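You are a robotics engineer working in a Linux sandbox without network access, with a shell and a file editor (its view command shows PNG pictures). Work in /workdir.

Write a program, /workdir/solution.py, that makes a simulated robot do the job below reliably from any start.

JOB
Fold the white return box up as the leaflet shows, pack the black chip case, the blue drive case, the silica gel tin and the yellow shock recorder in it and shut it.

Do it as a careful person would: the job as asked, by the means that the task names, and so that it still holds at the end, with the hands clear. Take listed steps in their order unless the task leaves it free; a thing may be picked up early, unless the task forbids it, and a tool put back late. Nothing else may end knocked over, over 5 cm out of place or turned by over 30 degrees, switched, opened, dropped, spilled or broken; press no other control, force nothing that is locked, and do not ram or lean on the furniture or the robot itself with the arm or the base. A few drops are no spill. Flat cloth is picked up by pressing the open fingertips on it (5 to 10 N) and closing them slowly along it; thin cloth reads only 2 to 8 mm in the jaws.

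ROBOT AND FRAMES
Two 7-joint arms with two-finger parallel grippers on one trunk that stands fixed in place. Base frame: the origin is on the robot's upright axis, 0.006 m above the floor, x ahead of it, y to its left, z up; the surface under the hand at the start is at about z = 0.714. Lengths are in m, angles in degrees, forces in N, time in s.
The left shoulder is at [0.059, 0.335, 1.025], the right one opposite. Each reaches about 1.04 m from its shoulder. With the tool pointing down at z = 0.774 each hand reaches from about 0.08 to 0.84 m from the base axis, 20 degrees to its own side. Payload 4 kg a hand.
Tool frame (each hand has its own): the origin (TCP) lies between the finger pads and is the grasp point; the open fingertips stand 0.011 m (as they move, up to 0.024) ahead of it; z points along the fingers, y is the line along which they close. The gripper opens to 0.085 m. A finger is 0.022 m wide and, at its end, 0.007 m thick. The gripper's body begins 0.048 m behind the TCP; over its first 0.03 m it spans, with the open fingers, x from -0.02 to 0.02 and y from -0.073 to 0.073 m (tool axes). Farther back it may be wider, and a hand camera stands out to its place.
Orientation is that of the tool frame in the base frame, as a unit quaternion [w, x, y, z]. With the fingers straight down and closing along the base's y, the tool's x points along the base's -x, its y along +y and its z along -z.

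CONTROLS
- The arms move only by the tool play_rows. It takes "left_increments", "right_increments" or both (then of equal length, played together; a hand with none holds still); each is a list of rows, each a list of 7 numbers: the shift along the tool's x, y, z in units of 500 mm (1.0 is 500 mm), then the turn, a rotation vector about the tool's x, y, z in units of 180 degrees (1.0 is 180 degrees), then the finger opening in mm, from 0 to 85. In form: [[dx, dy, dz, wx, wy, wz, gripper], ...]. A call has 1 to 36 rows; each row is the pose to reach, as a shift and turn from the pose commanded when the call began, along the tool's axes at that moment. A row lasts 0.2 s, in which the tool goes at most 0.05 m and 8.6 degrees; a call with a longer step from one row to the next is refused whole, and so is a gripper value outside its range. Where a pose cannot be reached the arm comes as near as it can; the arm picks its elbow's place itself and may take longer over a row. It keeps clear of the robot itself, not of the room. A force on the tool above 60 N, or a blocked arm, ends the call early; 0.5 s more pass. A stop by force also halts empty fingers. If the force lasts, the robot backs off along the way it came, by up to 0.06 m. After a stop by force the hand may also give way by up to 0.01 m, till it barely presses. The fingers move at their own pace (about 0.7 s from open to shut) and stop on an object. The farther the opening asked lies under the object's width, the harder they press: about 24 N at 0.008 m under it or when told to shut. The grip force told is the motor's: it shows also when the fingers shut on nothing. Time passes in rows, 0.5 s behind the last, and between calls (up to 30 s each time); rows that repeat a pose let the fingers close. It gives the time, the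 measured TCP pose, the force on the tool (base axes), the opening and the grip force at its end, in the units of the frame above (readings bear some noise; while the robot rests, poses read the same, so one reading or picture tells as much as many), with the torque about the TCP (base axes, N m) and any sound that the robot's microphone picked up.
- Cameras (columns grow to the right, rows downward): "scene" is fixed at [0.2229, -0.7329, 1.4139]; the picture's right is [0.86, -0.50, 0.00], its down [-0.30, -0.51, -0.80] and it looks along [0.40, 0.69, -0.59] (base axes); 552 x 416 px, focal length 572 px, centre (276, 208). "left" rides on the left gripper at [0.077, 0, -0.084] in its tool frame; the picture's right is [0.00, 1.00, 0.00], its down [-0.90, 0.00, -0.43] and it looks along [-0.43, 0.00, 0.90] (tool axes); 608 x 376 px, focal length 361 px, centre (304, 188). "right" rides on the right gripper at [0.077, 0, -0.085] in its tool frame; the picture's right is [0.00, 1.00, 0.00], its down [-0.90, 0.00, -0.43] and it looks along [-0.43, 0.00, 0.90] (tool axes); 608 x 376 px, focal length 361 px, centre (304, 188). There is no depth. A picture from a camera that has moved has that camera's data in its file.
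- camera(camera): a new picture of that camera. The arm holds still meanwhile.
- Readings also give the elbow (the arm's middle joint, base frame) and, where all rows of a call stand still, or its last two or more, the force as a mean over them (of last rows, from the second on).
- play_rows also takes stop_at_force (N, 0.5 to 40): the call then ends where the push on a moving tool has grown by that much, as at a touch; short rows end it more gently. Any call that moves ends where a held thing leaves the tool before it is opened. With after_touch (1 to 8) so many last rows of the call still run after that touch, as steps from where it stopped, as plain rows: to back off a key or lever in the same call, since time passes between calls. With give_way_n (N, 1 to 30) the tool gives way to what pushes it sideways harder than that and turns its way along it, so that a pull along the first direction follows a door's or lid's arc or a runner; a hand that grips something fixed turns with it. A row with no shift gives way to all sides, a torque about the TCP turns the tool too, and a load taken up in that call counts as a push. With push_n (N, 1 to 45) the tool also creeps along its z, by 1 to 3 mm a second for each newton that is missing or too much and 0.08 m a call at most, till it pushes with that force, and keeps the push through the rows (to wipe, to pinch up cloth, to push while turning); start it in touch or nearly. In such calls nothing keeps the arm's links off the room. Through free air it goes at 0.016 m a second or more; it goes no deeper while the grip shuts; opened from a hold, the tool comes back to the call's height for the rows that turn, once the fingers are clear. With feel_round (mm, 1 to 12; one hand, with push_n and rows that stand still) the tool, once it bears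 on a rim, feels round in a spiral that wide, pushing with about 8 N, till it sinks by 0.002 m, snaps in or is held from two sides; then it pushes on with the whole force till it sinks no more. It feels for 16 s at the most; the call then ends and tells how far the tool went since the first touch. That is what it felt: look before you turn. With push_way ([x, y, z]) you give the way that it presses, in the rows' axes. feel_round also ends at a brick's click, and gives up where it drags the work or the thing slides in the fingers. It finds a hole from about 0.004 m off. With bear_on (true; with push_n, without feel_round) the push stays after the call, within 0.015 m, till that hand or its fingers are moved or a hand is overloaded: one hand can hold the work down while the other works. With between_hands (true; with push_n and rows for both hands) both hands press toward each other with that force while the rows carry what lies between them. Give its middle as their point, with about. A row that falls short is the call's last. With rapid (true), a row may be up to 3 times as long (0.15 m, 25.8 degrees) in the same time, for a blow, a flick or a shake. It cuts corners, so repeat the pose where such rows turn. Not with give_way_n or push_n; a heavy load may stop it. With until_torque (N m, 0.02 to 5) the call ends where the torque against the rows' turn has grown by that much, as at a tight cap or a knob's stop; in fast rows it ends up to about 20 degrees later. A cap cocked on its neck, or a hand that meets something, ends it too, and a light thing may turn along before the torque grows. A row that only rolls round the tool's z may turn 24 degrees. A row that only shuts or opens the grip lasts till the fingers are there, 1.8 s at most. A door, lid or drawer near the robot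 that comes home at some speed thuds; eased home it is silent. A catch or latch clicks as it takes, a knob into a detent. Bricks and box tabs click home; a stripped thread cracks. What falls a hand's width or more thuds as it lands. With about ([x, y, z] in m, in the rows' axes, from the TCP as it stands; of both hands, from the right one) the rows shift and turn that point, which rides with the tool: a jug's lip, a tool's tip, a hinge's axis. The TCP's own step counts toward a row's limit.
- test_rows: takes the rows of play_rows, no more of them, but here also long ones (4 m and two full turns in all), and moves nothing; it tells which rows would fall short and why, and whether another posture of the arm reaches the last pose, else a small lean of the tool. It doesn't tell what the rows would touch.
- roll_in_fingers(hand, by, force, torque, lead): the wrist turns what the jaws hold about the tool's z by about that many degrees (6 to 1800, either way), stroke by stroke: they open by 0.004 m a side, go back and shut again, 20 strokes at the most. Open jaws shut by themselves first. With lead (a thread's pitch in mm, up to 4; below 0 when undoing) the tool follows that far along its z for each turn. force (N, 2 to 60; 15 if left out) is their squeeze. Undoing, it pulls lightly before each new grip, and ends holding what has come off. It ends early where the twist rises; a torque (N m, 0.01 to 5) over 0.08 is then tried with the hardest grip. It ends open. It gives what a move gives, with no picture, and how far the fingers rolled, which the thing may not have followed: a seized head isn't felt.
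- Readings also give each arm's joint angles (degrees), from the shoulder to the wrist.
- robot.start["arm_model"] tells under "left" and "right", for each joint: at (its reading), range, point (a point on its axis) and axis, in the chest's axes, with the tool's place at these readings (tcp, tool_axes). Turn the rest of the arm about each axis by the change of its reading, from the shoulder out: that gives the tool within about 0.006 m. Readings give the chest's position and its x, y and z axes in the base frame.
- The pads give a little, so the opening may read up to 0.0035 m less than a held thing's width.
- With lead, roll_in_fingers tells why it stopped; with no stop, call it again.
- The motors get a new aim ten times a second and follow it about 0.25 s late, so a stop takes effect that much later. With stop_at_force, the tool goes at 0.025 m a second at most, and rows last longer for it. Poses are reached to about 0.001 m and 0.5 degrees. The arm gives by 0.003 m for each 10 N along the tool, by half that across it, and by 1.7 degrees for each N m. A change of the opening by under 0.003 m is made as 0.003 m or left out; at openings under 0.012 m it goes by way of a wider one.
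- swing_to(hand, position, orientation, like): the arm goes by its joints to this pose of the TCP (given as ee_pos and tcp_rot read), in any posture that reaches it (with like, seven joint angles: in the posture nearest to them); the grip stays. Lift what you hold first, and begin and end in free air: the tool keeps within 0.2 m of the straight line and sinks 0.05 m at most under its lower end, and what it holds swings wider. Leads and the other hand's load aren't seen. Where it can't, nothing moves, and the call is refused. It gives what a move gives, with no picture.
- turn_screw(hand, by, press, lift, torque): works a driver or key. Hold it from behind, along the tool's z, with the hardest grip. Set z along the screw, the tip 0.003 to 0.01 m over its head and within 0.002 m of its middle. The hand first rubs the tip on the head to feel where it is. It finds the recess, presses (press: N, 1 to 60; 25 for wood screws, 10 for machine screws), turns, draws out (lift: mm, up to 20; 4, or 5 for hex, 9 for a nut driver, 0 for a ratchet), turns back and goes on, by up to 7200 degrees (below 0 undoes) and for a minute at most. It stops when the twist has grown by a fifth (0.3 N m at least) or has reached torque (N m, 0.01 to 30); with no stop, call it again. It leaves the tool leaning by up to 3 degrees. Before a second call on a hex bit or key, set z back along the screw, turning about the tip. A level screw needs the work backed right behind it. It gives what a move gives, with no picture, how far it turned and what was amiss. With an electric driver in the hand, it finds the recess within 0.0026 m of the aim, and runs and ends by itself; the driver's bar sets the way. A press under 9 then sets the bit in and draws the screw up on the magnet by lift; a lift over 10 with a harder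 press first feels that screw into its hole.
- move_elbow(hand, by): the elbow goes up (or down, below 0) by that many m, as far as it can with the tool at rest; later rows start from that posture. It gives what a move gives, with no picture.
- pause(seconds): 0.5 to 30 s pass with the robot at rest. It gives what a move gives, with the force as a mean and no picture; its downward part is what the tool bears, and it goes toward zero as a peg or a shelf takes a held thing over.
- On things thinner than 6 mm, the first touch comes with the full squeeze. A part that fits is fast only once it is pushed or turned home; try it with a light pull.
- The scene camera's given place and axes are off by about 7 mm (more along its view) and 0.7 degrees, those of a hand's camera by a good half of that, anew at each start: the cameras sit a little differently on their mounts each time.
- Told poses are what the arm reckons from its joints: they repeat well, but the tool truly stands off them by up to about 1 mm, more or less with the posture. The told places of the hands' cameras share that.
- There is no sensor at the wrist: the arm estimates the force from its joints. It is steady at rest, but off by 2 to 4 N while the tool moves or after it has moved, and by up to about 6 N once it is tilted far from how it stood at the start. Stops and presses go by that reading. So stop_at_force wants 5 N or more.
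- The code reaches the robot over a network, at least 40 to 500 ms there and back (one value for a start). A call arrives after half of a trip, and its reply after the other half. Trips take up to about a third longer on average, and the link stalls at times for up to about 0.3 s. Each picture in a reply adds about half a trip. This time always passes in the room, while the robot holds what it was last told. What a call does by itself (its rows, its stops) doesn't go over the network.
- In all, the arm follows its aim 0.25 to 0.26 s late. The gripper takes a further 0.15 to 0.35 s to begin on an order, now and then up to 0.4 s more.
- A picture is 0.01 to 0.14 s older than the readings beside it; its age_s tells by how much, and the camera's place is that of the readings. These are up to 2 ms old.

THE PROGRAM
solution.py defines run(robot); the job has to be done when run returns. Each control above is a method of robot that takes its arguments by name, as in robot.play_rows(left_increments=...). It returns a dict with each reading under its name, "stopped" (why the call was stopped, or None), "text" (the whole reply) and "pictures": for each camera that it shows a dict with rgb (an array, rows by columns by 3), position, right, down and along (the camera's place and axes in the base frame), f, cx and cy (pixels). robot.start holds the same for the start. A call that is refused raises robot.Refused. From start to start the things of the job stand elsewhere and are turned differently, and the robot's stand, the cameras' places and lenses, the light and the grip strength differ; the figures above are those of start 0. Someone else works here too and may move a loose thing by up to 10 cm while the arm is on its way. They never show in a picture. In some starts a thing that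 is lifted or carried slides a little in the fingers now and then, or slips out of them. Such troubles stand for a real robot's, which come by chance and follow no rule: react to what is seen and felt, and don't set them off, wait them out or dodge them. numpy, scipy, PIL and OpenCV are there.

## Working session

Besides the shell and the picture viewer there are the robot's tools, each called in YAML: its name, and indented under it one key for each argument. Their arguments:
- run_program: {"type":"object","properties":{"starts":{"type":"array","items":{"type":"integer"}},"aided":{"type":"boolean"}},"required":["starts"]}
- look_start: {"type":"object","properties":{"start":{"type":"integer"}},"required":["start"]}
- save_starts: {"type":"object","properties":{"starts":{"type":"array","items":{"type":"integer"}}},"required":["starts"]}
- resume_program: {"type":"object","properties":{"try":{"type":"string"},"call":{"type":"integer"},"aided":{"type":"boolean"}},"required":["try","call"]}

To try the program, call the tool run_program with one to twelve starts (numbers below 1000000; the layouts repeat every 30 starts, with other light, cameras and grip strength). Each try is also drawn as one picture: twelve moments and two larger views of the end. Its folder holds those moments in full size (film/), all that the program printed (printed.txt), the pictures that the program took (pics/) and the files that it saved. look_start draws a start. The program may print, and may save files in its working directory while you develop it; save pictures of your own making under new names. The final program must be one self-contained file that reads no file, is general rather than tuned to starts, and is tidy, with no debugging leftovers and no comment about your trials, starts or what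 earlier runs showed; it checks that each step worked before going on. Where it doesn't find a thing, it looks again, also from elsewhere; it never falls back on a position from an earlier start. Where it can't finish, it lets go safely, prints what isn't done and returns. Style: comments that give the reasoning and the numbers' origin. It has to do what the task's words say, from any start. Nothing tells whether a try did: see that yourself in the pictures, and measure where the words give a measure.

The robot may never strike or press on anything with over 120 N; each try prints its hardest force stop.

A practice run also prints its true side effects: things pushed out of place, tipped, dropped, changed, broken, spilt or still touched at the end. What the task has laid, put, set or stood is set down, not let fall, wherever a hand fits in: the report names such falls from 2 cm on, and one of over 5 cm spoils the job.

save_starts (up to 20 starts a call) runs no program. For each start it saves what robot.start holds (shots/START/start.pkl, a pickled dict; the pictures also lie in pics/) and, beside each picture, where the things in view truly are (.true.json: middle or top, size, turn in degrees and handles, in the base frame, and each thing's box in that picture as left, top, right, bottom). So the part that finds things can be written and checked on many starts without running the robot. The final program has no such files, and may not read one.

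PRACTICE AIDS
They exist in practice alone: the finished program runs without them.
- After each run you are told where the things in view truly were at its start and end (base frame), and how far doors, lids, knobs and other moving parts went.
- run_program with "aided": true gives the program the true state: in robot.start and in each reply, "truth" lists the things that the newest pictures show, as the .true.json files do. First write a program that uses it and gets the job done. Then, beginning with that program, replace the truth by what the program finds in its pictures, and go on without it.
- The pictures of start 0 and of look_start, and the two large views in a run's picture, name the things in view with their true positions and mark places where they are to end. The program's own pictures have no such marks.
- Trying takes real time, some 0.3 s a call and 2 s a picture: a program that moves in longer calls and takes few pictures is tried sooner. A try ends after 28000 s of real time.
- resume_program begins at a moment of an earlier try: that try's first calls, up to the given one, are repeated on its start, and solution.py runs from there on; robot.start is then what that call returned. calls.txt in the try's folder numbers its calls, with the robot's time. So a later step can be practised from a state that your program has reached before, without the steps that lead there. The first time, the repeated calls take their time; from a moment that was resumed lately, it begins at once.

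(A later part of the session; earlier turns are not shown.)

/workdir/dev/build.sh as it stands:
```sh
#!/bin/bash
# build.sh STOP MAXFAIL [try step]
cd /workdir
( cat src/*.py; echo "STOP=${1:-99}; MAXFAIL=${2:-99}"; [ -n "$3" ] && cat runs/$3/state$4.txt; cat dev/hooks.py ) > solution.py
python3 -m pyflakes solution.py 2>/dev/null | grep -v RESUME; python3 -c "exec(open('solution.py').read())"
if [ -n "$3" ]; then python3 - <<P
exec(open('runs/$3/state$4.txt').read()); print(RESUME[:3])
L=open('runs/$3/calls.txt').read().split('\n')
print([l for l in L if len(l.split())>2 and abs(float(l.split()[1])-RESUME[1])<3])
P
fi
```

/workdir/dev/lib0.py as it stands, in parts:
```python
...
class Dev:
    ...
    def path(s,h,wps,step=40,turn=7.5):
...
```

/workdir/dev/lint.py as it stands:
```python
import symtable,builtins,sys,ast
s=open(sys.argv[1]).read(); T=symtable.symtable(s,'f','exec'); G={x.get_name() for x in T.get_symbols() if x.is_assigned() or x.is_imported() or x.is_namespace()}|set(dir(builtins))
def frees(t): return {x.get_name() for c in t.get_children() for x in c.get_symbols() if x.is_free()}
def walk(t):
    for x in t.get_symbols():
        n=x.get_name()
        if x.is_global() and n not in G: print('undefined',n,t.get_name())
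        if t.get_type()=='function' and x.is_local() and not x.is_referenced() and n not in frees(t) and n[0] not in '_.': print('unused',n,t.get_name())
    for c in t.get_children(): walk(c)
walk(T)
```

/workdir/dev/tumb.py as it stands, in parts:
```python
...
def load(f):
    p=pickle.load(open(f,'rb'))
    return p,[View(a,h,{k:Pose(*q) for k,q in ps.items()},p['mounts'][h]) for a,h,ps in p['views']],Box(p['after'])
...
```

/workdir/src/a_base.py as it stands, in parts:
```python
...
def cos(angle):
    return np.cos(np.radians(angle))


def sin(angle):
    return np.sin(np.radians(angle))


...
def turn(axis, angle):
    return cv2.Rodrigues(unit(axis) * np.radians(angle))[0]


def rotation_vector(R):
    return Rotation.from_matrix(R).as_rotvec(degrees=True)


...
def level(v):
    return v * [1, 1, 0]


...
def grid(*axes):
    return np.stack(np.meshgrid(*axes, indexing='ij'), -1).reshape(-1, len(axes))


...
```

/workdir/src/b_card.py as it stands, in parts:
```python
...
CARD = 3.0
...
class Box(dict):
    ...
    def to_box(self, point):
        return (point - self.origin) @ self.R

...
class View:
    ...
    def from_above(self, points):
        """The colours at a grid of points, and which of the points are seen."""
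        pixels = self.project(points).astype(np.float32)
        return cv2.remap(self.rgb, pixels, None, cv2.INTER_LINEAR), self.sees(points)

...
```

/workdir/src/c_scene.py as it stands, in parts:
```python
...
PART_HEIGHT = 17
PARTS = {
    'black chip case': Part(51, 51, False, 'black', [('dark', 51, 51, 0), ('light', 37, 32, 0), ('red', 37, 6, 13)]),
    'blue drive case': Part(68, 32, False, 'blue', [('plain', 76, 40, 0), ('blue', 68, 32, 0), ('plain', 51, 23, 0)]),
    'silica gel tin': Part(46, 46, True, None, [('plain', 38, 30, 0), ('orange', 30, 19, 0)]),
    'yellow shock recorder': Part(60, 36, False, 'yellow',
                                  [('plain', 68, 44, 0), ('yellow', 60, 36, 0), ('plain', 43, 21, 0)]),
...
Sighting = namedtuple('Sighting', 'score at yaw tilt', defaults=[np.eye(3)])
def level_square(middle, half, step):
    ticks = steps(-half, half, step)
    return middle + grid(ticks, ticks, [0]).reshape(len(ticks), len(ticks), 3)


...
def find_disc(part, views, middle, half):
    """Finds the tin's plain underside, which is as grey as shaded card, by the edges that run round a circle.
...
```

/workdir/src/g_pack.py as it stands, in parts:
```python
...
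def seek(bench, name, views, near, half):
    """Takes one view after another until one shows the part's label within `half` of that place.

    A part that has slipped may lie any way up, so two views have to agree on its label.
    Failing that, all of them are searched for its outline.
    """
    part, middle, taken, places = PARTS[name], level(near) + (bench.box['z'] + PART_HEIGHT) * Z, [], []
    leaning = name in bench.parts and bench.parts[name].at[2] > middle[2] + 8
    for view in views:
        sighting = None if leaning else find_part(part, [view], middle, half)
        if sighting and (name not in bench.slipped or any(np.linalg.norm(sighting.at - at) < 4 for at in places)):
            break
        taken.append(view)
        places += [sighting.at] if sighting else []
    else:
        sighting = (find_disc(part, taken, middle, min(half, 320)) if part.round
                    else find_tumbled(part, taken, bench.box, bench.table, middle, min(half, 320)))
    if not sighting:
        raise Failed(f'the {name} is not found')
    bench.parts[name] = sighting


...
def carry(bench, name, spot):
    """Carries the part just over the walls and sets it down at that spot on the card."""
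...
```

```bash
cd /workdir && cat src/c_scene.py
```

```text
# -------------------------------------------------------- the parts, the table

# face: rectangles (colour, length, width, shift across), each painted over the one before
Part = namedtuple('Part', 'length width round body face')
PART_HEIGHT = 17
PARTS = {
    'black chip case': Part(51, 51, False, 'black', [('dark', 51, 51, 0), ('light', 37, 32, 0), ('red', 37, 6, 13)]),
    'blue drive case': Part(68, 32, False, 'blue', [('plain', 76, 40, 0), ('blue', 68, 32, 0), ('plain', 51, 23, 0)]),
    'silica gel tin': Part(46, 46, True, None, [('plain', 38, 30, 0), ('orange', 30, 19, 0)]),
    'yellow shock recorder': Part(60, 36, False, 'yellow',
                                  [('plain', 68, 44, 0), ('yellow', 60, 36, 0), ('plain', 43, 21, 0)]),
}
HUES = {'red': (2, 10), 'orange': (19, 11), 'yellow': (44, 12), 'blue': (224, 20)}
# at, yaw: the middle of the part's top and its heading, before it is turned by `tilt` about its centre
Sighting = namedtuple('Sighting', 'score at yaw tilt', defaults=[np.eye(3)])


def level_square(middle, half, step):
    ticks = steps(-half, half, step)
    return middle + grid(ticks, ticks, [0]).reshape(len(ticks), len(ticks), 3)


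def colours_of(rgb, step):
    """For each colour's name, how well each pixel (step mm wide) answers to it, from 0 to 1."""
    hue, saturation, value = cv2.split(cv2.cvtColor(rgb + 10, cv2.COLOR_RGB2HSV))
    # Glare pales a colour but leaves the difference between its channels.
    vivid = np.clip(np.maximum((saturation - 0.24) / 0.2, (saturation * value - 25) / 20), 0, 1)
    colours = {name: vivid * np.clip(2.5 - 2 * abs(wrap(hue - middle)) / width, 0, 1)
               for name, (middle, width) in HUES.items()}
    light = np.clip((value / ndimage.maximum_filter(value, int(30 / step)) - 0.45) / 0.2, 0, 1)
    return {**colours, 'plain': 1 - vivid, 'light': light * (1 - vivid), 'dark': 1 - light}


def match_face(part, view, middle, half, step, yaws):
    """The best sighting of the part's top in a level square round middle."""
    points = level_square(middle, half, step)
    rgb, seen = view.from_above(points)
    colours = colours_of(rgb, step)
    best = Sighting(0, middle, 0)
    for yaw in yaws:
        along, across, _ = np.moveaxis(level_square(0, 42, step) @ turn(Z, yaw), 2, 0)
        taken, score = np.zeros(along.shape, bool), 1
        for colour, length, width, shift in part.face[::-1]:
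            zone = (abs(along) < length / 2) & (abs(across - shift) < width / 2) & ~taken
            taken |= zone
            score = score * abs(cv2.filter2D(colours[colour] * seen, -1, zone / zone.sum(),
                                             borderType=cv2.BORDER_CONSTANT)) ** (1 / len(part.face))
        if score.max() > best.score:
            best = Sighting(score.max(), points.reshape(-1, 3)[score.argmax()], yaw)
    return best


def find_part(part, views, middle, half):
    """Where the views show the part's top, which is level with middle; None if nowhere."""
    sightings = []
    for view in views:
        rough = match_face(part, view, middle, half, 3, range(0, 360, 15))
        sightings.append(match_face(part, view, rough.at, 54, 1, rough.yaw + steps(-12, 12, 2)))
    best = max(sightings, key=lambda sighting: sighting.score)
    return best if best.score > 0.66 else None


def body_of(part, view, box, table, points, step):
    """For each of the points, how well the view shows the part's colour there, and whether it shows the point."""
    rgb, seen = view.from_above(level_square(points.mean((0, 1)), 320, 8))
    table_grey = np.percentile(rgb.max(2)[seen], 25) if seen.any() else 255
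    rgb, seen = view.from_above(points)
    seen &= ~box.hides(view.eye, points.reshape(-1, 3)).reshape(seen.shape)
    colours = colours_of(rgb, step)
    colours['black'] = np.interp(rgb.max(2) / table_grey, [0.6, 0.85], [1, 0]) * colours['plain']
    holes, _ = ndimage.label(colours[part.body] < 0.3)
    label = np.bincount(holes.ravel())[holes] < 1500 / step ** 2    # the largest label has 1200 mm2
    return np.float32(np.dstack([np.maximum(colours[part.body], label) * seen * (table.margin(points) > 0), seen]))


def outline_of(corners, eye, middle, step):
    """Masks of what the corners cover of a level square round middle, and of 8 mm round that."""
    shadow = eye + (corners - eye) * (middle - eye)[2] / (corners - eye)[:, 2:] - middle
    inside = np.zeros((2 * int(80 / step) + 1,) * 2)
    cv2.fillConvexPoly(inside, cv2.convexHull(np.int32(16 * (shadow[:, 1::-1] / step + len(inside) // 2))), 1, shift=4)
    return inside, cv2.dilate(inside, None, iterations=round(8 / step)) - inside


def find_tumbled(part, views, box, table, middle, half):
    """Finds a case by its outline: one that slips out over a wall may turn over, stand up, lean or stay on top.

    A way to rest is the heading of a level axis, the slope about it, the case's turn to it, and what it lies on.
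    """
    rests = [*grid(range(0, 180, 6), [0], [0], [0, PART_HEIGHT, WALL]), *grid(range(0, 180, 10), [90], [0, 90], [0]),
             *grid(range(0, 360, 90), range(20, 90, 10), [0, 90], [0])]
    for half, step in ((half, 4), (90, 1.5)):
        points, best = level_square(middle, half, step), Sighting(0, middle, 0)
        bodies = [body_of(part, view, box, table, points, step) for view in views]
        for axis, slope, across, under in rests:
            yaw, tilt = box['yaw'] + axis + across, turn(box.R @ turn(Z, axis) @ X, slope)
            corners = grid(*[[-0.5, 0.5]] * 3) * [part.length, part.width, PART_HEIGHT] @ (tilt @ turn(Z, yaw)).T
            centre = (under + CARD / 2 - corners[:, 2].min() - PART_HEIGHT) * Z
            sums = vec(0, 400 / step ** 2)      # a glimpse of a few cm2 proves nothing
            for view, body in zip(views, bodies):
                sums = sums + [cv2.filter2D(body, -1, mask)
                               for mask in outline_of(middle + centre + corners, view.eye, middle, step)]
            score = np.subtract(*sums[..., 0] / sums[..., 1]) - 0.03 * bool(slope or under)
            if score.max() > best.score:
                at = points.reshape(-1, 3)[score.argmax()] + centre + (PART_HEIGHT - CARD) / 2 * Z
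                best = Sighting(score.max(), at, yaw, tilt)
        middle = middle + level(best.at - middle)
    return best if best.score > 0.45 else None


def find_disc(part, views, middle, half):
    """Finds the tin's plain underside, which is as grey as shaded card, by the edges that run round a circle.

    Directions are squared as complex numbers, so that it is the same which side of an edge is the lighter.
    """
    points, spokes = level_square(middle + CARD / 2 * Z, half, 1.5), level_square(0, 27, 1.5) @ [1, 1j, 0]
    ring = np.exp(2j * np.angle(spokes)) * (abs(abs(spokes) - part.width / 2) < 1.2)
    along, shown = 0, abs(ring).sum()       # one view alone can give no more than half the score
    for view in views:
        rgb, seen = view.from_above(points)
        edges = (np.dstack(np.gradient(np.log(rgb.mean(2) + 5))) @ [1, 1j]) ** 2
        edges = seen * ndimage.gaussian_filter(edges, 0.7) / (ndimage.gaussian_filter(abs(edges), 0.7) + 0.02 ** 2)
        along = along + cv2.filter2D(edges.real, -1, ring.real) + cv2.filter2D(edges.imag, -1, ring.imag)
        shown = shown + cv2.filter2D(1.0 * seen, -1, abs(ring))
    score = along / shown
    best = Sighting(score.max(), points.reshape(-1, 3)[score.argmax()] - CARD / 2 * Z, 0)
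    return best if best.score > 0.4 else None


class Table:
    """The table's near and left edges, and whatever else lies on it round the flat blank."""

    STEP = 3
    DEPTH = 700     # measured in pictures; a raised board stands over the far edge

    def __init__(self, box, views, sightings):
        self.points = level_square(box.origin, 600, self.STEP)
        flat = self.points.reshape(-1, 3)
        known = box.hides(box.origin + 1e6 * Z, flat).reshape(self.points.shape[:2])
        known = ndimage.binary_dilation(known, iterations=3)
        pictures = [view.from_above(self.points) for view in views]
        pictures = [(rgb, seen & ~known) for rgb, seen in pictures]
        self.edges = self.find_edges(box, pictures)
        for sighting in sightings:
            known |= np.linalg.norm((self.points - sighting.at)[..., :2], axis=2) < 60
        top = (self.margin(self.points) > 25) & ~known
        taken = np.zeros(top.shape, bool)
        for rgb, seen in pictures:
            grey = rgb.mean(2)
            unlike = (colours_of(rgb, self.STEP)['plain'] < 0.3) | (grey > 1.6 * np.median(grey[seen & top]))
            taken |= ndimage.binary_opening(unlike & seen & top, iterations=3)
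        self.free = self.STEP * ndimage.distance_transform_edt(~taken)

    def find_edges(self, box, pictures):
        """(outward normal, distance) of two white rims at right angles to each other."""
        ridges = []
        for rgb, seen in pictures:
            bright = np.log(rgb.mean(2) + 5)
            ridge = bright - ndimage.grey_opening(bright, 9)
            ridges.append(self.points[(ridge > 0.15) & ndimage.binary_erosion(seen, iterations=2)])
        ridges = np.concatenate(ridges) - box.origin

        def best_line(angle):
            normal = turn(Z, angle) @ X
            counts, limits = np.histogram(ridges @ normal, steps(0, 600, 2))
            counts = np.convolve(counts, [-0.5] * 6 + [1] * 6 + [-0.5] * 6, 'same')
            return counts.max(), (normal, box.origin @ normal + limits[counts.argmax()] + 6)

        corners = [(best_line(angle + 90), best_line(angle + 180))
                   for angle in box['yaw'] + steps(-45, 45, 0.5)]
        return [edge for _, edge in max(corners, key=lambda pair: pair[0][0] + pair[1][0])]

    def margin(self, points):
        """How far the points lie inside the table's edges."""
        return np.min([distance - points @ normal for normal, distance in self.edges], 0)

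    def short_of_board(self, points):
        normal, distance = self.edges[1]
        return self.DEPTH - (distance - points @ normal)

    def brink(self, points):
        """From 0 to 1, how likely a fingertip set down just outside these points slips off the table."""
        return np.interp(self.margin(points), [-14, -6, 16, 24], [0, 1, 1, 0])

    def clearance(self, points):
        """How far the points lie from things that are not part of the job."""
        cells = np.rint((points - self.points[0, 0])[..., :2] / self.STEP).astype(int)
        return self.free[tuple(np.moveaxis(np.clip(cells, 0, len(self.free) - 1), -1, 0))]
```

```bash
cd /workdir && cat src/z_run.py src/e_bench.py && cat dev/drop.sh
```

```text
# -------------------------------------------------------------------- the job

ATTEMPTS = 4
# The leaflet's order, with the packing before the lid comes up.  Each step starts from a
# fresh look or a firm grip and checks its own result, so it can be tried again as it is.
STEPS = [
    ('finding the flat box', find_blank),
    ('folding the right side', fold_side, 'right'),
    ('folding the left side', fold_side, 'left'),
    ('folding the left ears', fold_ears, 'left'),
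    ('folding the right ears', fold_ears, 'right'),
    ('raising the front wall', raise_front),
    ('locking the front wall', lock_front),
    *((f'packing the {name}', pack, name) for name in PARTS),
    ('raising the back wall and the lid', raise_lid),
    ('folding the wings and the flap', bend_wings_and_flap),
    ('shutting the lid', shut_lid),
]


def let_go(bench):
    """Takes all push off the hands, opens them if they grip, and draws them back."""
    arms, bench.holder = bench.arms, None
    arms.move({hand: [opened(arms.at[hand], arms.aim[hand].grip)] for hand in HANDS}, 5)
    for hand in HANDS:
        if 1.5 < arms.at[hand].grip < 24 or arms.holds(hand):
            arms.grip(hand, min(arms.at[hand].grip + 20, OPEN))
        if bench.box and bench.box.gap([arms.at[hand]]) < 40:
            arms.move({hand: [backed(arms.aim[hand], 60)]}, 15)
    if bench.box:
        for hand in HANDS:
            bench.park(hand)


def attempt(bench, step, *details):
    """Runs the step and tells whether it worked."""
    try:
        step(bench, *details)
        return True
    except (Failed, bench.robot.Refused) as trouble:
        print('Trouble:', trouble)
        return False


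def work(bench, todo):
    """Goes through the steps, letting go of everything after each failed attempt."""
    for k, (name, *step) in enumerate(todo):
        for _ in range(ATTEMPTS):
            if attempt(bench, *step):
                break
            attempt(bench, let_go)
        else:
            print('Not done:', ', '.join(name for name, *_ in todo[k:]))
            return
    print('The box is folded, packed and shut.')


def run(robot):
    work(Bench(robot), STEPS)
# ------------------------------------------------- looking and getting about

class Bench:
    """What is known about the table, the box and the parts, and how the hands get about there."""

    def __init__(self, robot):
        self.robot, self.arms = robot, Arms(robot)
        self.mounts = self.box = self.table = self.holder = None
        self.parts, self.packed, self.locked, self.slipped = {}, {}, {}, set()

    def toward_shoulder(self, hand, point=0 * X):
        """The level direction from a point to the hand's shoulder, both in the box frame."""
        return unit(level(self.box.to_box(SHOULDER[hand]) - point))

    def route(self, hand, pose):
        """Up, across at the lowest height that clears the card, and down to the pose."""
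        for height in self.box['z'] + steps(90, 330, 40):
            ends = [shifted(end, excess(height - tip_of(end)[2]) * Z) for end in (self.arms.aim[hand], pose)]
            across = crossing(hand, *ends, self.arms.joints[hand][-1])
            if self.box.gap(across) > 15:
                break
        return across + [pose]

    def approach(self, hand, plans):
        """Takes the hand to the start of the first plan that the arm can follow, and returns it.

        A plan is a list of paths.  An elbow that has drifted may rule them all
        out; then the arm takes a fresh posture high above the card and tries again.
        """
        plans = [plan for plan in plans if all(in_reach(hand, pose) for pose in sum(plan, []))]
        for afresh in (self.arms.is_twisted(hand), True):
            if afresh and plans:
                self.unwind(hand)
            for plan in plans:
                route = self.route(hand, plan[0][0])
                if self.arms.can(hand, route + sum(plan, [])):
                    try:
                        self.arms.move({hand: route})
                    except OutOfReach:
                        break
                    self.arms.adopt(hand)
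                    return plan
        raise Failed(f'the {hand} arm cannot get there')

    def unwind(self, hand):
        k, aim, height = SIDE[hand], self.arms.aim[hand], self.box.rim()[:, 0, 2].max() + 110
        self.arms.move({hand: [shifted(aim, excess(height - aim.tcp[2]) * Z)]})
        self.arms.swing(hand, Pose(vec(450, 300 * k, height + 60), tool(-k * Y, 20 * k * Y), aim.grip))

    def release(self):
        """Takes the holding finger off the floor, gently so that the card doesn't jump."""
        if self.holder:
            hand, self.holder = self.holder, None
            self.arms.move({hand: [opened(shifted(self.arms.at[hand], 8 * Z), 0)]}, 7)
            self.park(hand)

    def park(self, hand, *points):
        """Puts the hand on its own side of the box, 300 mm from the points where the other one will go."""
        k = SIDE[hand]
        spots = [vec(x, self.box['y'] + k * y, self.box['z'] + 240)
                 for y in (260, 200, 330, 400, 470, 540) for x in (420, 500, 340)]
        spots.sort(key=lambda spot: max((excess(300 - np.linalg.norm(level(spot - point))) for point in points),
                                        default=0))
        self.approach(hand, ([[Pose(spot, tool(-k * Y, 20 * k * Y), self.arms.aim[hand].grip)]] for spot in spots[:6]))

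    def hold(self, hand, spot, brace):
        """Pins the floor to the table with one shut hand.

        It presses with 40 N, and with 8 N toward `brace`, from where the other hand will push.
        """
        def plans():
            for lean in (0, -12, -24, 12):
                for camera in (-side, side):
                    R = tool(camera, 24 * side + lean * X)
                    poses = [self.box.pose(spot + (CARD + dip(R) + z) * Z, R) for z in (12, 0, -8)]
                    yield [poses[:1], poses[1:]]

        arms, side = self.arms, SIDE[hand] * Y
        if self.holder != OTHER[hand]:
            self.park(OTHER[hand])
        self.release()
        _, press = self.approach(hand, plans())
        free = arms.force[hand]
        arms.move({hand: press}, 6)
        self.holder = hand
        arms.bear(hand, 38 * Z - 8 * self.box.R @ brace, free)
        self.box['z'] = tip_of(arms.at[hand])[2] - dip(press[0].R) - CARD + 0.6

    def picture(self, hand):
        return View(self.robot.camera(camera=hand)['pictures'][hand], hand, self.arms.at, self.mounts[hand])

    def view(self, hand, target, offset, rolls=(0, 30, -30, 60, 90, 135)):
        """A picture of the target from `offset` away (box frame), or from as near there as can be."""
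        def plans():
            for way in (0, 60, 120, 200):
                eye = target + offset + way * home
                along = unit(target - eye)
                for roll in rolls:
                    side = turn(Z, roll * SIDE[hand]) @ (-SIDE[hand] * Y)
                    up = unit(side - along * (side @ along))
                    R = self.box.R @ np.column_stack([up, np.cross(along, up), along]) @ turn(Y, CAMERA_TILT)
                    pose = Pose(self.box.to_base(eye) - R @ CAMERA, R, OPEN)
                    if self.box.gap([pose]) > 20:
                        yield [[pose]]

        home = self.toward_shoulder(hand, target + offset)
        self.approach(hand, plans())
        return self.picture(hand)

    def locate(self, views, *unsure):
        """Fits the box to the views, first near its known place and then within 110 mm of it.

        Each of `unsure` gives the ranges of creases that have moved and are searched together.
        """
        moved = [name for ranges in unsure for name in ranges]
        sure = [name for name in PANELS if not any(name in carried_by(crease) for crease in moved)]
        near, wide = [(15, 15, 4, 9, 2), (1.5, 5, 0.6, 5, 1.2)], [(110, 37, 30, 25, 4)]
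        # A search by the sure panels alone must not count on the others to hide them.
        unfolded = self.box.but({name: low for ranges in unsure for name, (low, _) in ranges.items()})
        best, found = FOUND, None
        for box, searches, panels in ((self.box, near, PANELS), (unfolded, wide + near, sure),
                                      (self.box, wide + near, PANELS)):
            for span, count, swing, turns, blur in searches:
                around = grid(*[np.linspace(-span, span, count)] * 2, np.linspace(-swing, swing, turns))
                box = search_place(box, views, box.place + around, blur, panels)
            box = box.but({name: self.box[name] for name in moved})
            for ranges in unsure:
                box = search_angles(box, views, ranges, sum((carried_by(name, moved) for name in ranges), []))
            bent = {name: 5 if name in moved else 2 for name in CREASES
                    if abs(box[name]) > 5 and name not in self.locked}
            box = fit(box, views, {'x': 5, 'y': 5, 'yaw': 2, **bent})
            if support(box, views) > best:
                best, found = support(box, views), box
            if best > SURE:
                break
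        self.box = found or self.box
        return bool(found)

    def look(self, hand, target, offset, *unsure):
        """Looks at the box; where that fails, again from high over the whole of it."""
        first = self.view(hand, target, offset)
        if not (self.locate([first], *unsure)
                or self.locate([first, self.view(hand, 50 * X, vec(-40, 60 * SIDE[hand], 400))], *unsure)):
            raise Failed('the box is not found')
        return first

    def expect(self, name, low, high):
        if not low <= self.box[name] <= high:
            raise Failed(f'the {name} stands at {self.box[name]:.0f} degrees')

    def note_parts(self, views):
        """Notes where the parts are, and tells which ones the views show."""
        sightings = {name: find_part(part, views, self.box.origin + PART_HEIGHT * Z, 480)
                     for name, part in PARTS.items()}
        seen = {name: sighting for name, sighting in sightings.items() if sighting}
        self.parts.update(seen)
        return seen

    def lies_on(self, name, panel):
        """Whether the part lies on that panel, which is flat on the table."""
        outline, at = PANELS[panel].outline, level(self.box.to_box(self.parts[name].at))
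        return ((outline.min(0) <= at) & (at <= outline.max(0))).all()

    def gap_to_parts(self, points, names=PARTS):
        """How far the points lie, seen from above, from the nearest of these parts."""
        gaps = np.full(points.shape[:-1], 1000.0)
        for name, sighting in self.parts.items():
            if name in names:
                off = abs((points - sighting.at) @ turn(Z, sighting.yaw))[..., :2] - vec(*PARTS[name][:2]) / 2
                gaps = np.minimum(gaps, np.linalg.norm(excess(off), axis=-1) - excess(-off.max(-1)))
        return gaps

    def crowding(self, pose, but):
        """How near the hand comes to the card, the other parts and whatever else is on the table.

        The heights of those other things aren't known, so they count less higher up.
        """
        balls, radii = hand_balls(pose, with_body=True)
        heights, gaps = balls[:, 2] - radii - self.box['z'], self.gap_to_parts(balls, set(PARTS) - {but})
        return (excess(6 - self.box.gap([pose]))
                + excess(6 + radii - gaps)[heights < PART_HEIGHT + 6].max(initial=0)
                + (excess(radii - self.table.clearance(balls)) * np.interp(heights, [30, 60], [1, 0.1])).max())

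    def cost_of_places(self, places, wrists, overhang):
        """How badly each place (x, y, yaw) suits the box, counting the way there.

        `wrists` tells for each hand where in the box frame its wrist has to get to.
        """
        rim = self.box.to_box(self.box.rim()[::9, 0])
        cost = 0.1 * np.linalg.norm((places - self.box.place) * [1, 1, 2], axis=1)
        cost += 4 * excess(-overhang - self.table.margin(placed(PANELS['floor'].outline, places)).min(1))
        cost += 2 * excess(20 - self.table.short_of_board(placed(rim, places)).min(1))
        for share in (1 / 3, 2 / 3, 1):
            points = placed(rim, self.box.place + share * (places - self.box.place))
            cost += 10 * excess(15 * share - self.table.clearance(points).min(1))
        return cost + sum(strain(hand, placed(points, places) + self.box['z'] * Z).max(1)
                          for hand, points in wrists.items())


#!/bin/bash
# drop.sh try "offsets": practice only: lets each part go over the right wall and recovers it
cd /workdir; dev/build.sh 8 99 $1 7; echo "OFFS=$2" >> solution.py; cat >> solution.py <<'E'
_move3=Arms.move
def move3(s,paths,*a,**k):
    if k.get('carrying') and NOW.get('drop') is not None:
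        (h,p),=s.fill_in(paths,2).items(); b=B[0].box
        ys=[b.to_box(q.tcp+q.R[:,2]*(tip_ahead(q.grip)-8))[1] for q in p]
        n=int(np.argmin(abs(np.array(ys)+101.5-NOW['drop'])+(np.array([q.tcp[2] for q in p])<min(q.tcp[2] for q in paths[h])-3)*100))
        NOW['drop']=None; NOW['dropped']=1
        _move3(s,{h:p[:n:12]+[p[n]]},30); _move3(s,{h:[opened(p[n],min(p[n].grip+22,85))]*3})
        _move3(s,{h:[shifted(s.aim[h],20*Z)]})
        raise Failed('dropped on purpose: the held thing left the tool')
    _move3(s,paths,*a,**k)
Arms.move=move3
def truth(bench,name):
    eat(bench.robot.r.camera(camera='scene')); t=THINGS[name]
    return f"{name[:5]} at{v(bench.box.to_box(1e3*np.array(t['centre'])))} tilt {t['tilt']} yaw {wrap(t['yaw']-bench.box['yaw']):.0f}"
def say(*a): log(*a); print(*a,file=open('drops.txt','a'))
_ft=find_tumbled
def find_tumbled(part,views,box,*a):
    name=[n for n,p in PARTS.items() if p is part][0]; s=_ft(part,views,box,*a); t=THINGS[name]
    pickle.dump(dict(views=[x.raw for x in views],after=dict(box),things=THINGS,mounts=B[0].mounts,name=name,args=a[-2:]),open(f"tumb{NOW['pic']:03d}.pkl",'wb'))
    say(f"    outline{NOW['pic']} n{len(views)}",*(('%.2f'%s.score,'err',v(s.at-8.5*Z-1e3*np.array(t['centre'])),'tilt %.0f'%np.linalg.norm(rotation_vector(s.tilt))) if s else ['none']))
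    return s
_fd=find_disc
def find_disc(*a):
    s=_fd(*a); say('    disc',len(a[1]),s and '%.2f err '%s.score+v(s.at-8.5*Z-1e3*np.array(THINGS['silica gel tin']['centre']))); return s
def drops(bench):
    for i,name in enumerate(PARTS):
        for j,off in enumerate(OFFS[i]+[None]):
            NOW['drop']=off; NOW['dropped']=0
            for k in range(4):
                try:
                    if off is None: pack(bench,name); say('packed',truth(bench,name)); break
                    survey(bench,name)
                    inside=bench.box.to_box(bench.parts[name].at)[1]>-101
                    carry(bench,name,(bench.box.to_box(bench.parts[name].at)[0],-170,0) if inside else min([s for s in SPOTS if s not in bench.packed.values()],key=lambda s:s[1]))
                except Failed as e:
                    _attempt(bench,let_go)
                    if NOW['dropped']: say('DROP',off,truth(bench,name)); break
                    say('  trouble',str(e)[:80],truth(bench,name))
                    if 'not found' in str(e): k=9; break
            else: k=9
            if k==9: break
STEPS[7]=('drops',drops)
E
```

```bash
cd /workdir && cat src/*.py > solution.py && cp solution.py tmp/final_v6.py && python3 dev/lint.py solution.py | head; awk 'length>120' solution.py; wc solution.py
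```

```text
unused tip hand_balls
unused half hand_balls
unused poses __init__
unused but carried_by
unused points errors
unused box support
unused hue colours_of
unused table find_tumbled
unused body find_tumbled
unused best_line find_edges
 2055 12589 96375 solution.py
```

run_program:
  starts: [241]

```text
start 241: the program ran to its end; ended at 814 s after 346 calls; force stops 0; side effects: none; picture: runs/104_start241/film.png
truly, at the start (base frame, m): white return box middle [0.486, 0.099, 0.72], turned -76.0 degrees; black chip case middle [0.339, -0.102, 0.727], turned 12.0 degrees; white return box inside top [0.488, 0.1, 0.722], turned -76.0 degrees; blue drive case middle [0.448, -0.104, 0.727], turned -80.0 degrees; silica gel tin middle [0.687, -0.011, 0.727], turned 63.0 degrees; yellow shock recorder middle [0.613, -0.062, 0.728], turned -71.0 degrees; folded blue t-shirt middle [0.56, -0.306, 0.748], turned -74.0 degrees; folded blue t-shirt middle [0.575, -0.297, 0.728], turned -77.0 degrees; white return box right side middle [0.517, -0.024, 0.72], turned to 0.0 degrees (shut 90.0, open 0.0); white return box right front ear middle [0.408, -0.051, 0.72], turned to -0.0 degrees (shut 90.0, open 0.0); white return box left side middle [0.455, 0.223, 0.72], turned to 0.0 degrees (shut 90.0, open 0.0); white return box left back ear middle [0.564, 0.25, 0.72], turned to 0.0 degrees (shut 90.0, open 0.0); white return box back wall middle [0.595, 0.127, 0.72], turned to -0.0 degrees (shut 90.0, open 0.0); white return box right back ear middle [0.625, 0.003, 0.72], turned to 0.0 degrees (shut 90.0, open 0.0); white return box left front ear middle [0.346, 0.195, 0.72], turned to -0.0 degrees (shut 90.0, open 0.0); white return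 box front wall middle [0.377, 0.072, 0.72], turned to -0.0 degrees (shut 90.0, open 0.0)
truly, at the end (base frame, m): white return box middle [0.446, 0.13, 0.72], turned -65.0 degrees; black chip case middle [0.471, 0.178, 0.73], turned 22.0 degrees; white return box inside top [0.447, 0.131, 0.722], turned -65.0 degrees; blue drive case middle [0.436, 0.08, 0.73], turned -66.0 degrees; silica gel tin middle [0.407, 0.154, 0.73], turned 22.0 degrees; yellow shock recorder middle [0.499, 0.106, 0.731], turned -158.0 degrees; white return box lid middle [0.452, 0.133, 0.771], turned to 92.3 degrees (shut 90.0, open 0.0); white return box right lid wing middle [0.49, 0.044, 0.751], turned to 91.1 degrees (shut 90.0, open 0.0); white return box wall top middle [0.37, 0.095, 0.771], turned to 87.6 degrees (shut 90.0, open 0.0); white return box right side middle [0.489, 0.039, 0.746], turned to 91.4 degrees (shut 90.0, open 0.0); white return box lid flap middle [0.378, 0.098, 0.75], turned to 87.4 degrees (shut 90.0, open 0.0); white return box inner wall middle [0.374, 0.096, 0.746], turned to 91.6 degrees (shut 90.0, open 0.0); white return box front wall middle [0.367, 0.093, 0.746], turned to 89.4 degrees (shut 90.0, open 0.0); white return box right back ear middle [0.551, 0.099, 0.745], turned to 92.8 degrees (shut 90.0, open 0.0); white return box back wall middle [0.525, 0.167, 0.746], turned to 87.8 degrees (shut 90.0, open 0.0); white return box left lid wing middle [0.408, 0.219, 0.751], turned to 91.5 degrees (shut 90.0, open 0.0)
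truly, parts that move: white return box right side turns from 90 (shut) to 0 (open) degrees: 0 at the start, 0 to 157.9 on the way, 91.4 at the end; white return box right front ear turns from 90 (shut) to 0 (open) degrees: -0 at the start, -69.1 to 156.2 on the way, 89.6 at the end; white return box left side turns from 90 (shut) to 0 (open) degrees: 0 at the start, 0 to 158.9 on the way, 91.5 at the end; white return box left back ear turns from 90 (shut) to 0 (open) degrees: 0 at the start, -72.2 to 162.4 on the way, 92.8 at the end; white return box back wall turns from 90 (shut) to 0 (open) degrees: -0 at the start, -1 to 90.6 on the way, 87.8 at the end; white return box right back ear turns from 90 (shut) to 0 (open) degrees: 0 at the start, -69.1 to 163.1 on the way, 92.8 at the end; white return box left front ear turns from 90 (shut) to 0 (open) degrees: -0 at the start, -72.3 to 156.5 on the way, 89.6 at the end; white return box front wall turns from 90 (shut) to 0 (open) degrees: -0 at the start, -0 to 90.5 on the way, 89.4 at the end
The box is folded, packed and shut.
```

```bash
cd /workdir && cat runs/104_start241/printed.txt; cat runs/099_start241/printed.txt; grep -n -i "left the\|slip" runs/104_start241/calls.txt | head
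```

```text
The box is folded, packed and shut.
Trouble: stopped in row 13 (right hand): the held thing left the tool; the commanded pose is now the measured one
Trouble: the blue drive case is not found
Trouble: the blue drive case is not found
Trouble: the blue drive case is not found
Not done: packing the blue drive case, packing the silica gel tin, packing the yellow shock recorder, raising the back wall and the lid, folding the wings and the flap, shutting the lid
```

```bash
cd /workdir && cat runs/103_start223/drops.txt | cut -c1-150; grep -h "^OFFS" runs/10[0-3]_start223/*.py 2>/dev/null; ls runs/103_start223 | head -30
```

```text
DROP -16 black at[-54 -118 76] tilt 0 yaw -90
    outline7 n5 0.81 err [60 -25 -68] tilt 0
    outline10 n3 0.65 err [59 -22 -68] tilt 0
DROP 16 black at[-42 -42 11] tilt 0 yaw -88
DROP -24 black at[-17 -130 8] tilt 0 yaw -87
DROP 28 black at[-12 -56 28] tilt 90 yaw -26
    outline23 n5 0.72 err [1 -1 -3] tilt 90
    outline26 n3 0.71 err [1 -0 -3] tilt 90
    outline29 n3 0.73 err [-0 0 -3] tilt 0
packed black at[-25 -48 11] tilt 180 yaw -0
DROP -26 blue  at[33 -146 16] tilt 90 yaw -154
    outline37 n5 0.69 err [-0 0 -0] tilt 90
    outline40 n3 0.71 err [-1 -1 -0] tilt 90
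DROP 26 blue  at[42 -146 16] tilt 90 yaw -158
    outline46 n5 0.71 err [0 -0 -0] tilt 90
    outline49 n3 0.73 err [1 2 -0] tilt 90
DROP 14 blue  at[30 -90 66] tilt 135 yaw -118
    outline55 n5 0.87 err [58 -16 -58] tilt 0
    outline58 n3 0.83 err [56 -16 -58] tilt 0
DROP -14 blue  at[1 -129 16] tilt 90 yaw -18
    outline63 n5 0.76 err [-0 -1 -0] tilt 90
    outline66 n3 0.84 err [-1 1 -0] tilt 90
    outline69 n3 0.86 err [-1 1 -3] tilt 0
packed blue  at[42 -40 11] tilt 180 yaw -1
DROP 18 silic at[42 -68 21] tilt 152 yaw 38
    disc 5 0.48 err [-1 0 -13]
    disc 3 None
  trouble the silica gel tin is not found silic at[42 -68 21] tilt 152 yaw 38
DROP 16 yello at[52 -86 54] tilt 23 yaw -92
    outline86 n5 0.73 err [-2 -0 5] tilt 0
    outline89 n3 0.73 err [-4 3 -24] tilt 60
DROP -16 yello at[99 -216 9] tilt 0 yaw 156
    outline94 n5 0.89 err [1 1 -1] tilt 0
DROP 22 yello at[4 -68 22] tilt 21 yaw 172
DROP -22 yello at[-2 -63 22] tilt 21 yaw 165
  trouble the yellow shock recorder has been moved yello at[6 -61 22] tilt 21 yaw 167
  trouble the yellow shock recorder has been moved yello at[6 -61 22] tilt 21 yaw 167
  trouble the yellow shock recorder has been moved yello at[6 -61 22] tilt 21 yaw 167
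  trouble the yellow shock recorder has been moved yello at[6 -61 22] tilt 21 yaw 167
OFFS=[[20,-20,10,-10],[-20,20,-10,10],[-8,8,-16,16],[8,-8,22,-22]]
OFFS=[[20,-20,10,-10],[-20,20,-10,10],[18,-18,8,-8],[8,-8,22,-22]]
OFFS=[[-16,16,-24,28],[-26,26,14,-14],[18,-18,25,-25],[16,-16,22,-22]]
OFFS=[[-16,16,-24,28],[-26,26,14,-14],[18,-18,25,-25],[16,-16,22,-22]]
calls.txt
drops.txt
film
film.png
joints.txt
log.txt
look001.pkl
look003.pkl
look004.pkl
look005.pkl
look006.pkl
look007.pkl
look011.pkl
look012.pkl
look015.pkl
look016.pkl
look019.pkl
look020.pkl
look021.pkl
look022.pkl
look023.pkl
look030.pkl
look031.pkl
look033.pkl
look034.pkl
look035.pkl
look036.pkl
look037.pkl
look041.pkl
look042.pkl
```

```bash
cd /workdir && cat dev/tumb.py; ls runs/103_start223/*.pkl | tr '\n' ' ' | sed 's#runs/103_start223/##g'; echo; cat src/a_base.py
```

```text
import sys,pickle,glob,time
exec(''.join(open(f).read() for f in sorted(glob.glob('/workdir/src/*.py'))))
np.set_printoptions(precision=0,suppress=True)
def load(f):
    p=pickle.load(open(f,'rb'))
    return p,[View(a,h,{k:Pose(*q) for k,q in ps.items()},p['mounts'][h]) for a,h,ps in p['views']],Box(p['after'])
import base64,zlib
exec(open('/workdir/runs/088_start223/state7.txt').read()); T=object.__new__(Table)
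T.edges=pickle.loads(zlib.decompress(base64.b64decode(RESUME[3])))[2]['table'][2]['edges']
if __name__=='__main__':
  for f in sys.argv[2:]:
    p,views,box=load(f)
    for name in (PARTS if sys.argv[1]=='all' else [p['name']] if sys.argv[1]=='own' else [n for n in PARTS if sys.argv[1] in n]):
        t0=time.time(); a=p.get('args',(box.origin,320))[-2:]; m=level(a[0])+(box['z']+17)*Z; s=find_disc(PARTS[name],views,m,a[1]) if PARTS[name].round else find_tumbled(PARTS[name],views,box,T,m,a[1]); t=p['things'][name]; c=1e3*np.array(t['centre'])
        print(f[-11:-4],len(views),name[:5],'true',box.to_box(c),'tilt',t['tilt'],'|',*(('%.2f'%s.score,'err',s.at-8.5*Z-c,'tilt %.0f'%np.linalg.norm(rotation_vector(s.tilt)),'yaw err %.0f'%wrap(s.yaw-t['yaw'],90)) if s else ['none']),'%.0fs'%(time.time()-t0))
look001.pkl look003.pkl look004.pkl look005.pkl look006.pkl look007.pkl look011.pkl look012.pkl look015.pkl look016.pkl look019.pkl look020.pkl look021.pkl look022.pkl look023.pkl look030.pkl look031.pkl look033.pkl look034.pkl look035.pkl look036.pkl look037.pkl look041.pkl look042.pkl look043.pkl look044.pkl look045.pkl look046.pkl look050.pkl look051.pkl look052.pkl look053.pkl look054.pkl look055.pkl look059.pkl look060.pkl look061.pkl look062.pkl look063.pkl look070.pkl look072.pkl look073.pkl look074.pkl look075.pkl look076.pkl look080.pkl look082.pkl look083.pkl look084.pkl look085.pkl look086.pkl look090.pkl look091.pkl look092.pkl look093.pkl look094.pkl look097.pkl look098.pkl look101.pkl look102.pkl look103.pkl look107.pkl look108.pkl look112.pkl look113.pkl look117.pkl look118.pkl parts001.pkl parts003.pkl parts004.pkl parts005.pkl parts006.pkl parts007.pkl parts011.pkl parts012.pkl parts015.pkl parts016.pkl parts019.pkl parts020.pkl parts021.pkl parts022.pkl parts023.pkl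 parts031.pkl parts033.pkl parts034.pkl parts035.pkl parts036.pkl parts037.pkl parts042.pkl parts043.pkl parts044.pkl parts045.pkl parts046.pkl parts051.pkl parts052.pkl parts053.pkl parts054.pkl parts055.pkl parts059.pkl parts060.pkl parts061.pkl parts062.pkl parts063.pkl parts070.pkl parts072.pkl parts073.pkl parts074.pkl parts075.pkl parts076.pkl parts080.pkl parts082.pkl parts083.pkl parts084.pkl parts085.pkl parts086.pkl parts090.pkl parts091.pkl parts092.pkl parts093.pkl parts094.pkl parts097.pkl parts098.pkl parts102.pkl parts103.pkl parts107.pkl parts108.pkl parts112.pkl parts113.pkl parts117.pkl parts118.pkl tumb007.pkl tumb010.pkl tumb023.pkl tumb026.pkl tumb029.pkl tumb037.pkl tumb040.pkl tumb046.pkl tumb049.pkl tumb055.pkl tumb058.pkl tumb063.pkl tumb066.pkl tumb069.pkl tumb086.pkl tumb089.pkl tumb094.pkl 
"""Fold the white return box, pack the four parts in it and shut it.

Lengths are in mm, angles in degrees and forces in N; metres appear only where
the robot is spoken to.  The box frame has its origin on the table under the
middle of the box's floor, x toward the lid, y to the left and z up.

The card keeps only about 0.6 of the angle that a crease was bent to, and a
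crease takes about 0.3 N m while the whole box weighs about 1 N.  So every
crease is bent well past where it is to stay, and one hand always holds the box
while the other works.  A hinged model of the card is fitted to the hand
cameras' pictures before and after each step.
"""
import re
from collections import namedtuple
from itertools import product

import cv2
import numpy as np
from scipy import ndimage
from scipy.optimize import linear_sum_assignment
from scipy.spatial.distance import cdist
from scipy.spatial.transform import Rotation

X, Y, Z = np.eye(3)
HANDS = ('left', 'right')
SIDE = {'left': 1, 'right': -1}
OTHER = {'left': 'right', 'right': 'left'}
TABLE = 714     # its stated height, from which the fit in the pictures starts


class Failed(Exception):
    """A step could not be done."""


class OutOfReach(Failed):
    """An arm could not follow its path."""


# ------------------------------------------------------------------ geometry

def vec(*values):
    return np.array(values, float)


def unit(v):
    return v / np.maximum(np.linalg.norm(v, axis=-1, keepdims=True), 1e-9)


def cos(angle):
    return np.cos(np.radians(angle))


def sin(angle):
    return np.sin(np.radians(angle))


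def heading(v):
    return np.degrees(np.arctan2(v[1], v[0]))


def wrap(angle, period=360):
    return (angle + period / 2) % period - period / 2


def turn(axis, angle):
    return cv2.Rodrigues(unit(axis) * np.radians(angle))[0]


def rotation_vector(R):
    return Rotation.from_matrix(R).as_rotvec(degrees=True)


def arc(outward, angle):
    """The level direction `outward`, raised by the angle."""
    return outward * cos(angle) + Z * sin(angle)


def level(v):
    return v * [1, 1, 0]


def excess(value):
    return np.maximum(value, 0)


def steps(first, last, step):
    """Evenly spaced values from first to last, at most step apart."""
    return np.linspace(first, last, int(np.ceil(abs(last - first) / step)) + 1)


def grid(*axes):
    return np.stack(np.meshgrid(*axes, indexing='ij'), -1).reshape(-1, len(axes))


def placed(points, places):
    """The points turned and shifted to each of the places (x, y, yaw)."""
    c, s = cos(places[:, 2:]), sin(places[:, 2:])
    x, y, z = np.asarray(points, float).T
    return np.stack([c * x - s * y + places[:, :1], s * x + c * y + places[:, 1:2],
                     z + 0 * c], -1)


# ---------------------------------------------------------------- the gripper

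Pose = namedtuple('Pose', 'tcp R grip')
FINGER_WIDTH, FINGER_THICKNESS = 22, 7
OPEN = 85


def tip_ahead(grip):
    """The fingertips swing forward from 11 to 24 mm past the TCP as they close."""
    return np.interp(grip, [0, 20, 35, 50, 65, 75, 85], [24, 23.8, 22.7, 20.7, 17.5, 14.7, 11])


def tip_of(pose):
    return pose.tcp + pose.R[:, 2] * tip_ahead(pose.grip)


def shifted(pose, by):
    return pose._replace(tcp=pose.tcp + by)


def opened(pose, grip):
    return pose._replace(grip=grip)


def backed(pose, distance):
    return shifted(pose, -distance * pose.R[:, 2])


def dip(R):
    """How far the lower corner of a leaning fingertip lies below its middle."""
    return FINGER_WIDTH / 2 * abs(R[2, 0])


def tool(camera, lean=0 * X):
    """Tool axes for fingers that point down, with the hand's camera on the given side.

    The hand's body leans toward `lean`, by as many degrees as that is long.
    """
    angle = np.linalg.norm(lean)
    z = -Z * cos(angle) - unit(lean) * sin(angle)
    x = unit(camera - z * (camera @ z))
    return np.column_stack([x, np.cross(z, x), z])


def hand_balls(pose, with_body):
    """Centres and radii of balls that together cover a hand."""
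    tip, half = tip_ahead(pose.grip), pose.grip / 2
    balls = [(x, half + out, tip - back, radius) for x in (-6, 6)
             for out, back, radius in ((4, 4, 8), (6, 16, 10), (7, 30, 11), (12, 46, 16))]
    balls += [(0, 52, -62, 24)]
    if with_body:
        balls += [(0, 0, z, 50) for z in (-85, -135, -190, -250, -310)] + [(68, 25, -100, 34)]
    balls = np.array([(x, k * y, z, r) for x, y, z, r in balls for k in (1, -1)])
    return pose.tcp + balls[:, :3] @ pose.R.T, balls[:, 3]
```

```bash
cd /workdir && cp -r src tmp/src_v6 && python3 - <<'E'
import sys
sys.path.insert(0,'dev'); from ed import sub
s=open('src/c_scene.py').read()
old=s[s.index('def find_disc('):s.index('class Table:')]
new='''def find_disc(part, views, box, middle, half):
    """Finds the tin, flat or leaning, by the edges round its upper face: its underside is as grey as shaded card.

    Directions are squared as complex numbers, so that it is the same which side of an edge is the lighter.
    """
    def squared_slopes(values):
        return (np.dstack(np.gradient(values)) @ [1, 1j]) ** 2

    for half in (half, 60):
        best = Sighting(0, middle, 0)
        for axis, slope in [(0, 0), *grid(range(0, 360, 90), (15, 30, 45))]:
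            tilt = turn(box.R @ turn(Z, axis) @ X, slope)
            rise = (CARD + part.width * sin(slope) + PART_HEIGHT * (cos(slope) - 2)) / 2 * Z
            face = middle + rise + PART_HEIGHT / 2 * tilt[:, 2]
            along, shown = 0, 150       # the cells of one rim: one view alone gives no more than half the score
            for view in views:
                rays = level_square(face, 33, 1.5) - view.eye
                spokes = view.eye - face + rays * ((face - view.eye) @ tilt[:, 2]) / (rays @ tilt[:, 2:])
                radii = np.linalg.norm(spokes, axis=2)
                rim = np.exp(1j * np.angle(squared_slopes(radii))) * (abs(radii - part.width / 2) < 1.2)
                rgb, seen = view.from_above(level_square(face, half, 1.5))
                edges = squared_slopes(np.log(rgb.mean(2) + 5))
                edges = seen * ndimage.gaussian_filter(edges, 0.7) / (ndimage.gaussian_filter(abs(edges), 0.7) + 4e-4)
                along = along + cv2.filter2D(edges.real, -1, rim.real) + cv2.filter2D(edges.imag, -1, rim.imag)
                shown = shown + cv2.filter2D(1.0 * seen, -1, abs(rim))
            score = along / shown - 0.02 * bool(slope)
            if score.max() > best.score:
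                at = level_square(middle + rise + (PART_HEIGHT - CARD) / 2 * Z, half, 1.5).reshape(-1, 3)
                best = Sighting(score.max(), at[score.argmax()], box['yaw'], tilt)
        middle = middle + level(best.at - middle)
    return best if best.score > 0.4 else None


'''
sub('c_scene',old,new)
sub('g_pack',"find_disc(part, taken, middle,","find_disc(part, taken, bench.box, middle,")
E
sed -i 's/find_disc(PARTS\[name\],views,m,/find_disc(PARTS[name],views,box,m,/' dev/tumb.py
cat > dev/disc.py <<'E'
import sys; sys.argv=sys.argv[:1]+['x']+sys.argv[1:]
fs=sys.argv[2:]; sys.argv=sys.argv[:2]
exec(open('/workdir/dev/tumb.py').read().replace("if __name__=='__main__':","if 0:"))
for group in fs:
    run,ns=group.split(':'); views=[]
    for n in ns.split(','):
        p,vs,box=load(f'/workdir/runs/{run}_start223/look{int(n):03d}.pkl'); views+=vs
    name='silica gel tin'; t=p['things'][name]; c=1e3*np.array(t['centre']); t0=time.time()
    s=find_disc(PARTS[name],views,box,box.origin+17*Z,320)
    print(group,len(views),'true',box.to_box(c),'tilt',t['tilt'],'|',*(('%.2f'%s.score,'err',s.at-8.5*Z-c,'tilt %.0f'%np.linalg.norm(rotation_vector(s.tilt))) if s else ['none']),'%.0fs'%(time.time()-t0))
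E
python3 dev/disc.py 103:72,73,74,75,76; python3 dev/tumb.py gel runs/103_start223/tumb*.pkl runs/102_start223/tumb*.pkl
```

```text
103:72,73,74,75,76 5 true [ 43. -64.  21.] tilt 152 | 0.60 err [ 0.  0. -3.] tilt 30 6s
tumb007 5 silic true [  88. -276.    8.] tilt 0 | 0.68 err [-1.  0.  0.] tilt 0 yaw err 31 6s
tumb010 3 silic true [  88. -276.    8.] tilt 0 | none 0s
tumb023 5 silic true [  88. -276.    8.] tilt 0 | 0.64 err [-1.  0.  0.] tilt 0 yaw err 31 6s
tumb026 3 silic true [  88. -276.    8.] tilt 0 | none 0s
tumb029 3 silic true [  88. -276.    8.] tilt 0 | none 0s
tumb037 5 silic true [  92. -267.    8.] tilt 0 | 0.71 err [-0. -1.  0.] tilt 0 yaw err 30 6s
tumb040 3 silic true [  92. -267.    8.] tilt 0 | none 0s
tumb046 5 silic true [ 102. -273.    8.] tilt 0 | 0.68 err [-0. -1.  0.] tilt 0 yaw err 29 6s
tumb049 3 silic true [ 102. -273.    8.] tilt 0 | none 0s
tumb055 5 silic true [ 102. -322.    8.] tilt 0 | 0.67 err [-1. -0.  0.] tilt 0 yaw err 31 6s
tumb058 3 silic true [ 102. -322.    8.] tilt 0 | none 0s
tumb063 5 silic true [ 102. -322.    8.] tilt 0 | none 6s
tumb066 3 silic true [ 102. -322.    8.] tilt 0 | none 0s
tumb069 3 silic true [ 102. -322.    8.] tilt 0 | none 0s
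tumb086 5 silic true [ 42. -68.  21.] tilt 152 | none 6s
tumb089 3 silic true [ 42. -68.  21.] tilt 152 | none 0s
tumb094 5 silic true [ 42. -69.  21.] tilt 152 | 0.57 err [-2.  0. -3.] tilt 30 yaw err -38 6sTraceback (most recent call last):
  File "/workdir/dev/tumb.py", line 12, in <module>
    p,views,box=load(f)
                ~~~~^^^
  File "/workdir/dev/tumb.py", line 5, in load
    p=pickle.load(open(f,'rb'))
EOFError: Ran out of input
```

```bash
cd /workdir && python3 - <<'E'
import sys
sys.path.insert(0,'dev'); from ed import sub
sub('g_pack','def carry(bench, name, spot):','def carry(bench, name, spot, seen_from_near=False):')
sub('g_pack',"""    if np.linalg.norm(off) > 10 or turned:
""","""    if np.linalg.norm(off) > 10 or turned:
        if name in bench.slipped and not seen_from_near:    # from afar, a part that lies askew may pass for flat
            return carry(bench, name, spot, seen_from_near=True)
""")
E
sed -i 's/def find_disc(\*a):/def find_disc(*a):/' dev/drop.sh; dev/drop.sh 088_start223 "[[],[],[18,24,-18,12],[22,18,26]]"; grep -n "def carry" -A3 dev/*.py | head
```

```text
(7, 463.5, 213)
['212 463.5 s play_rows', '213 463.9 s camera']
```

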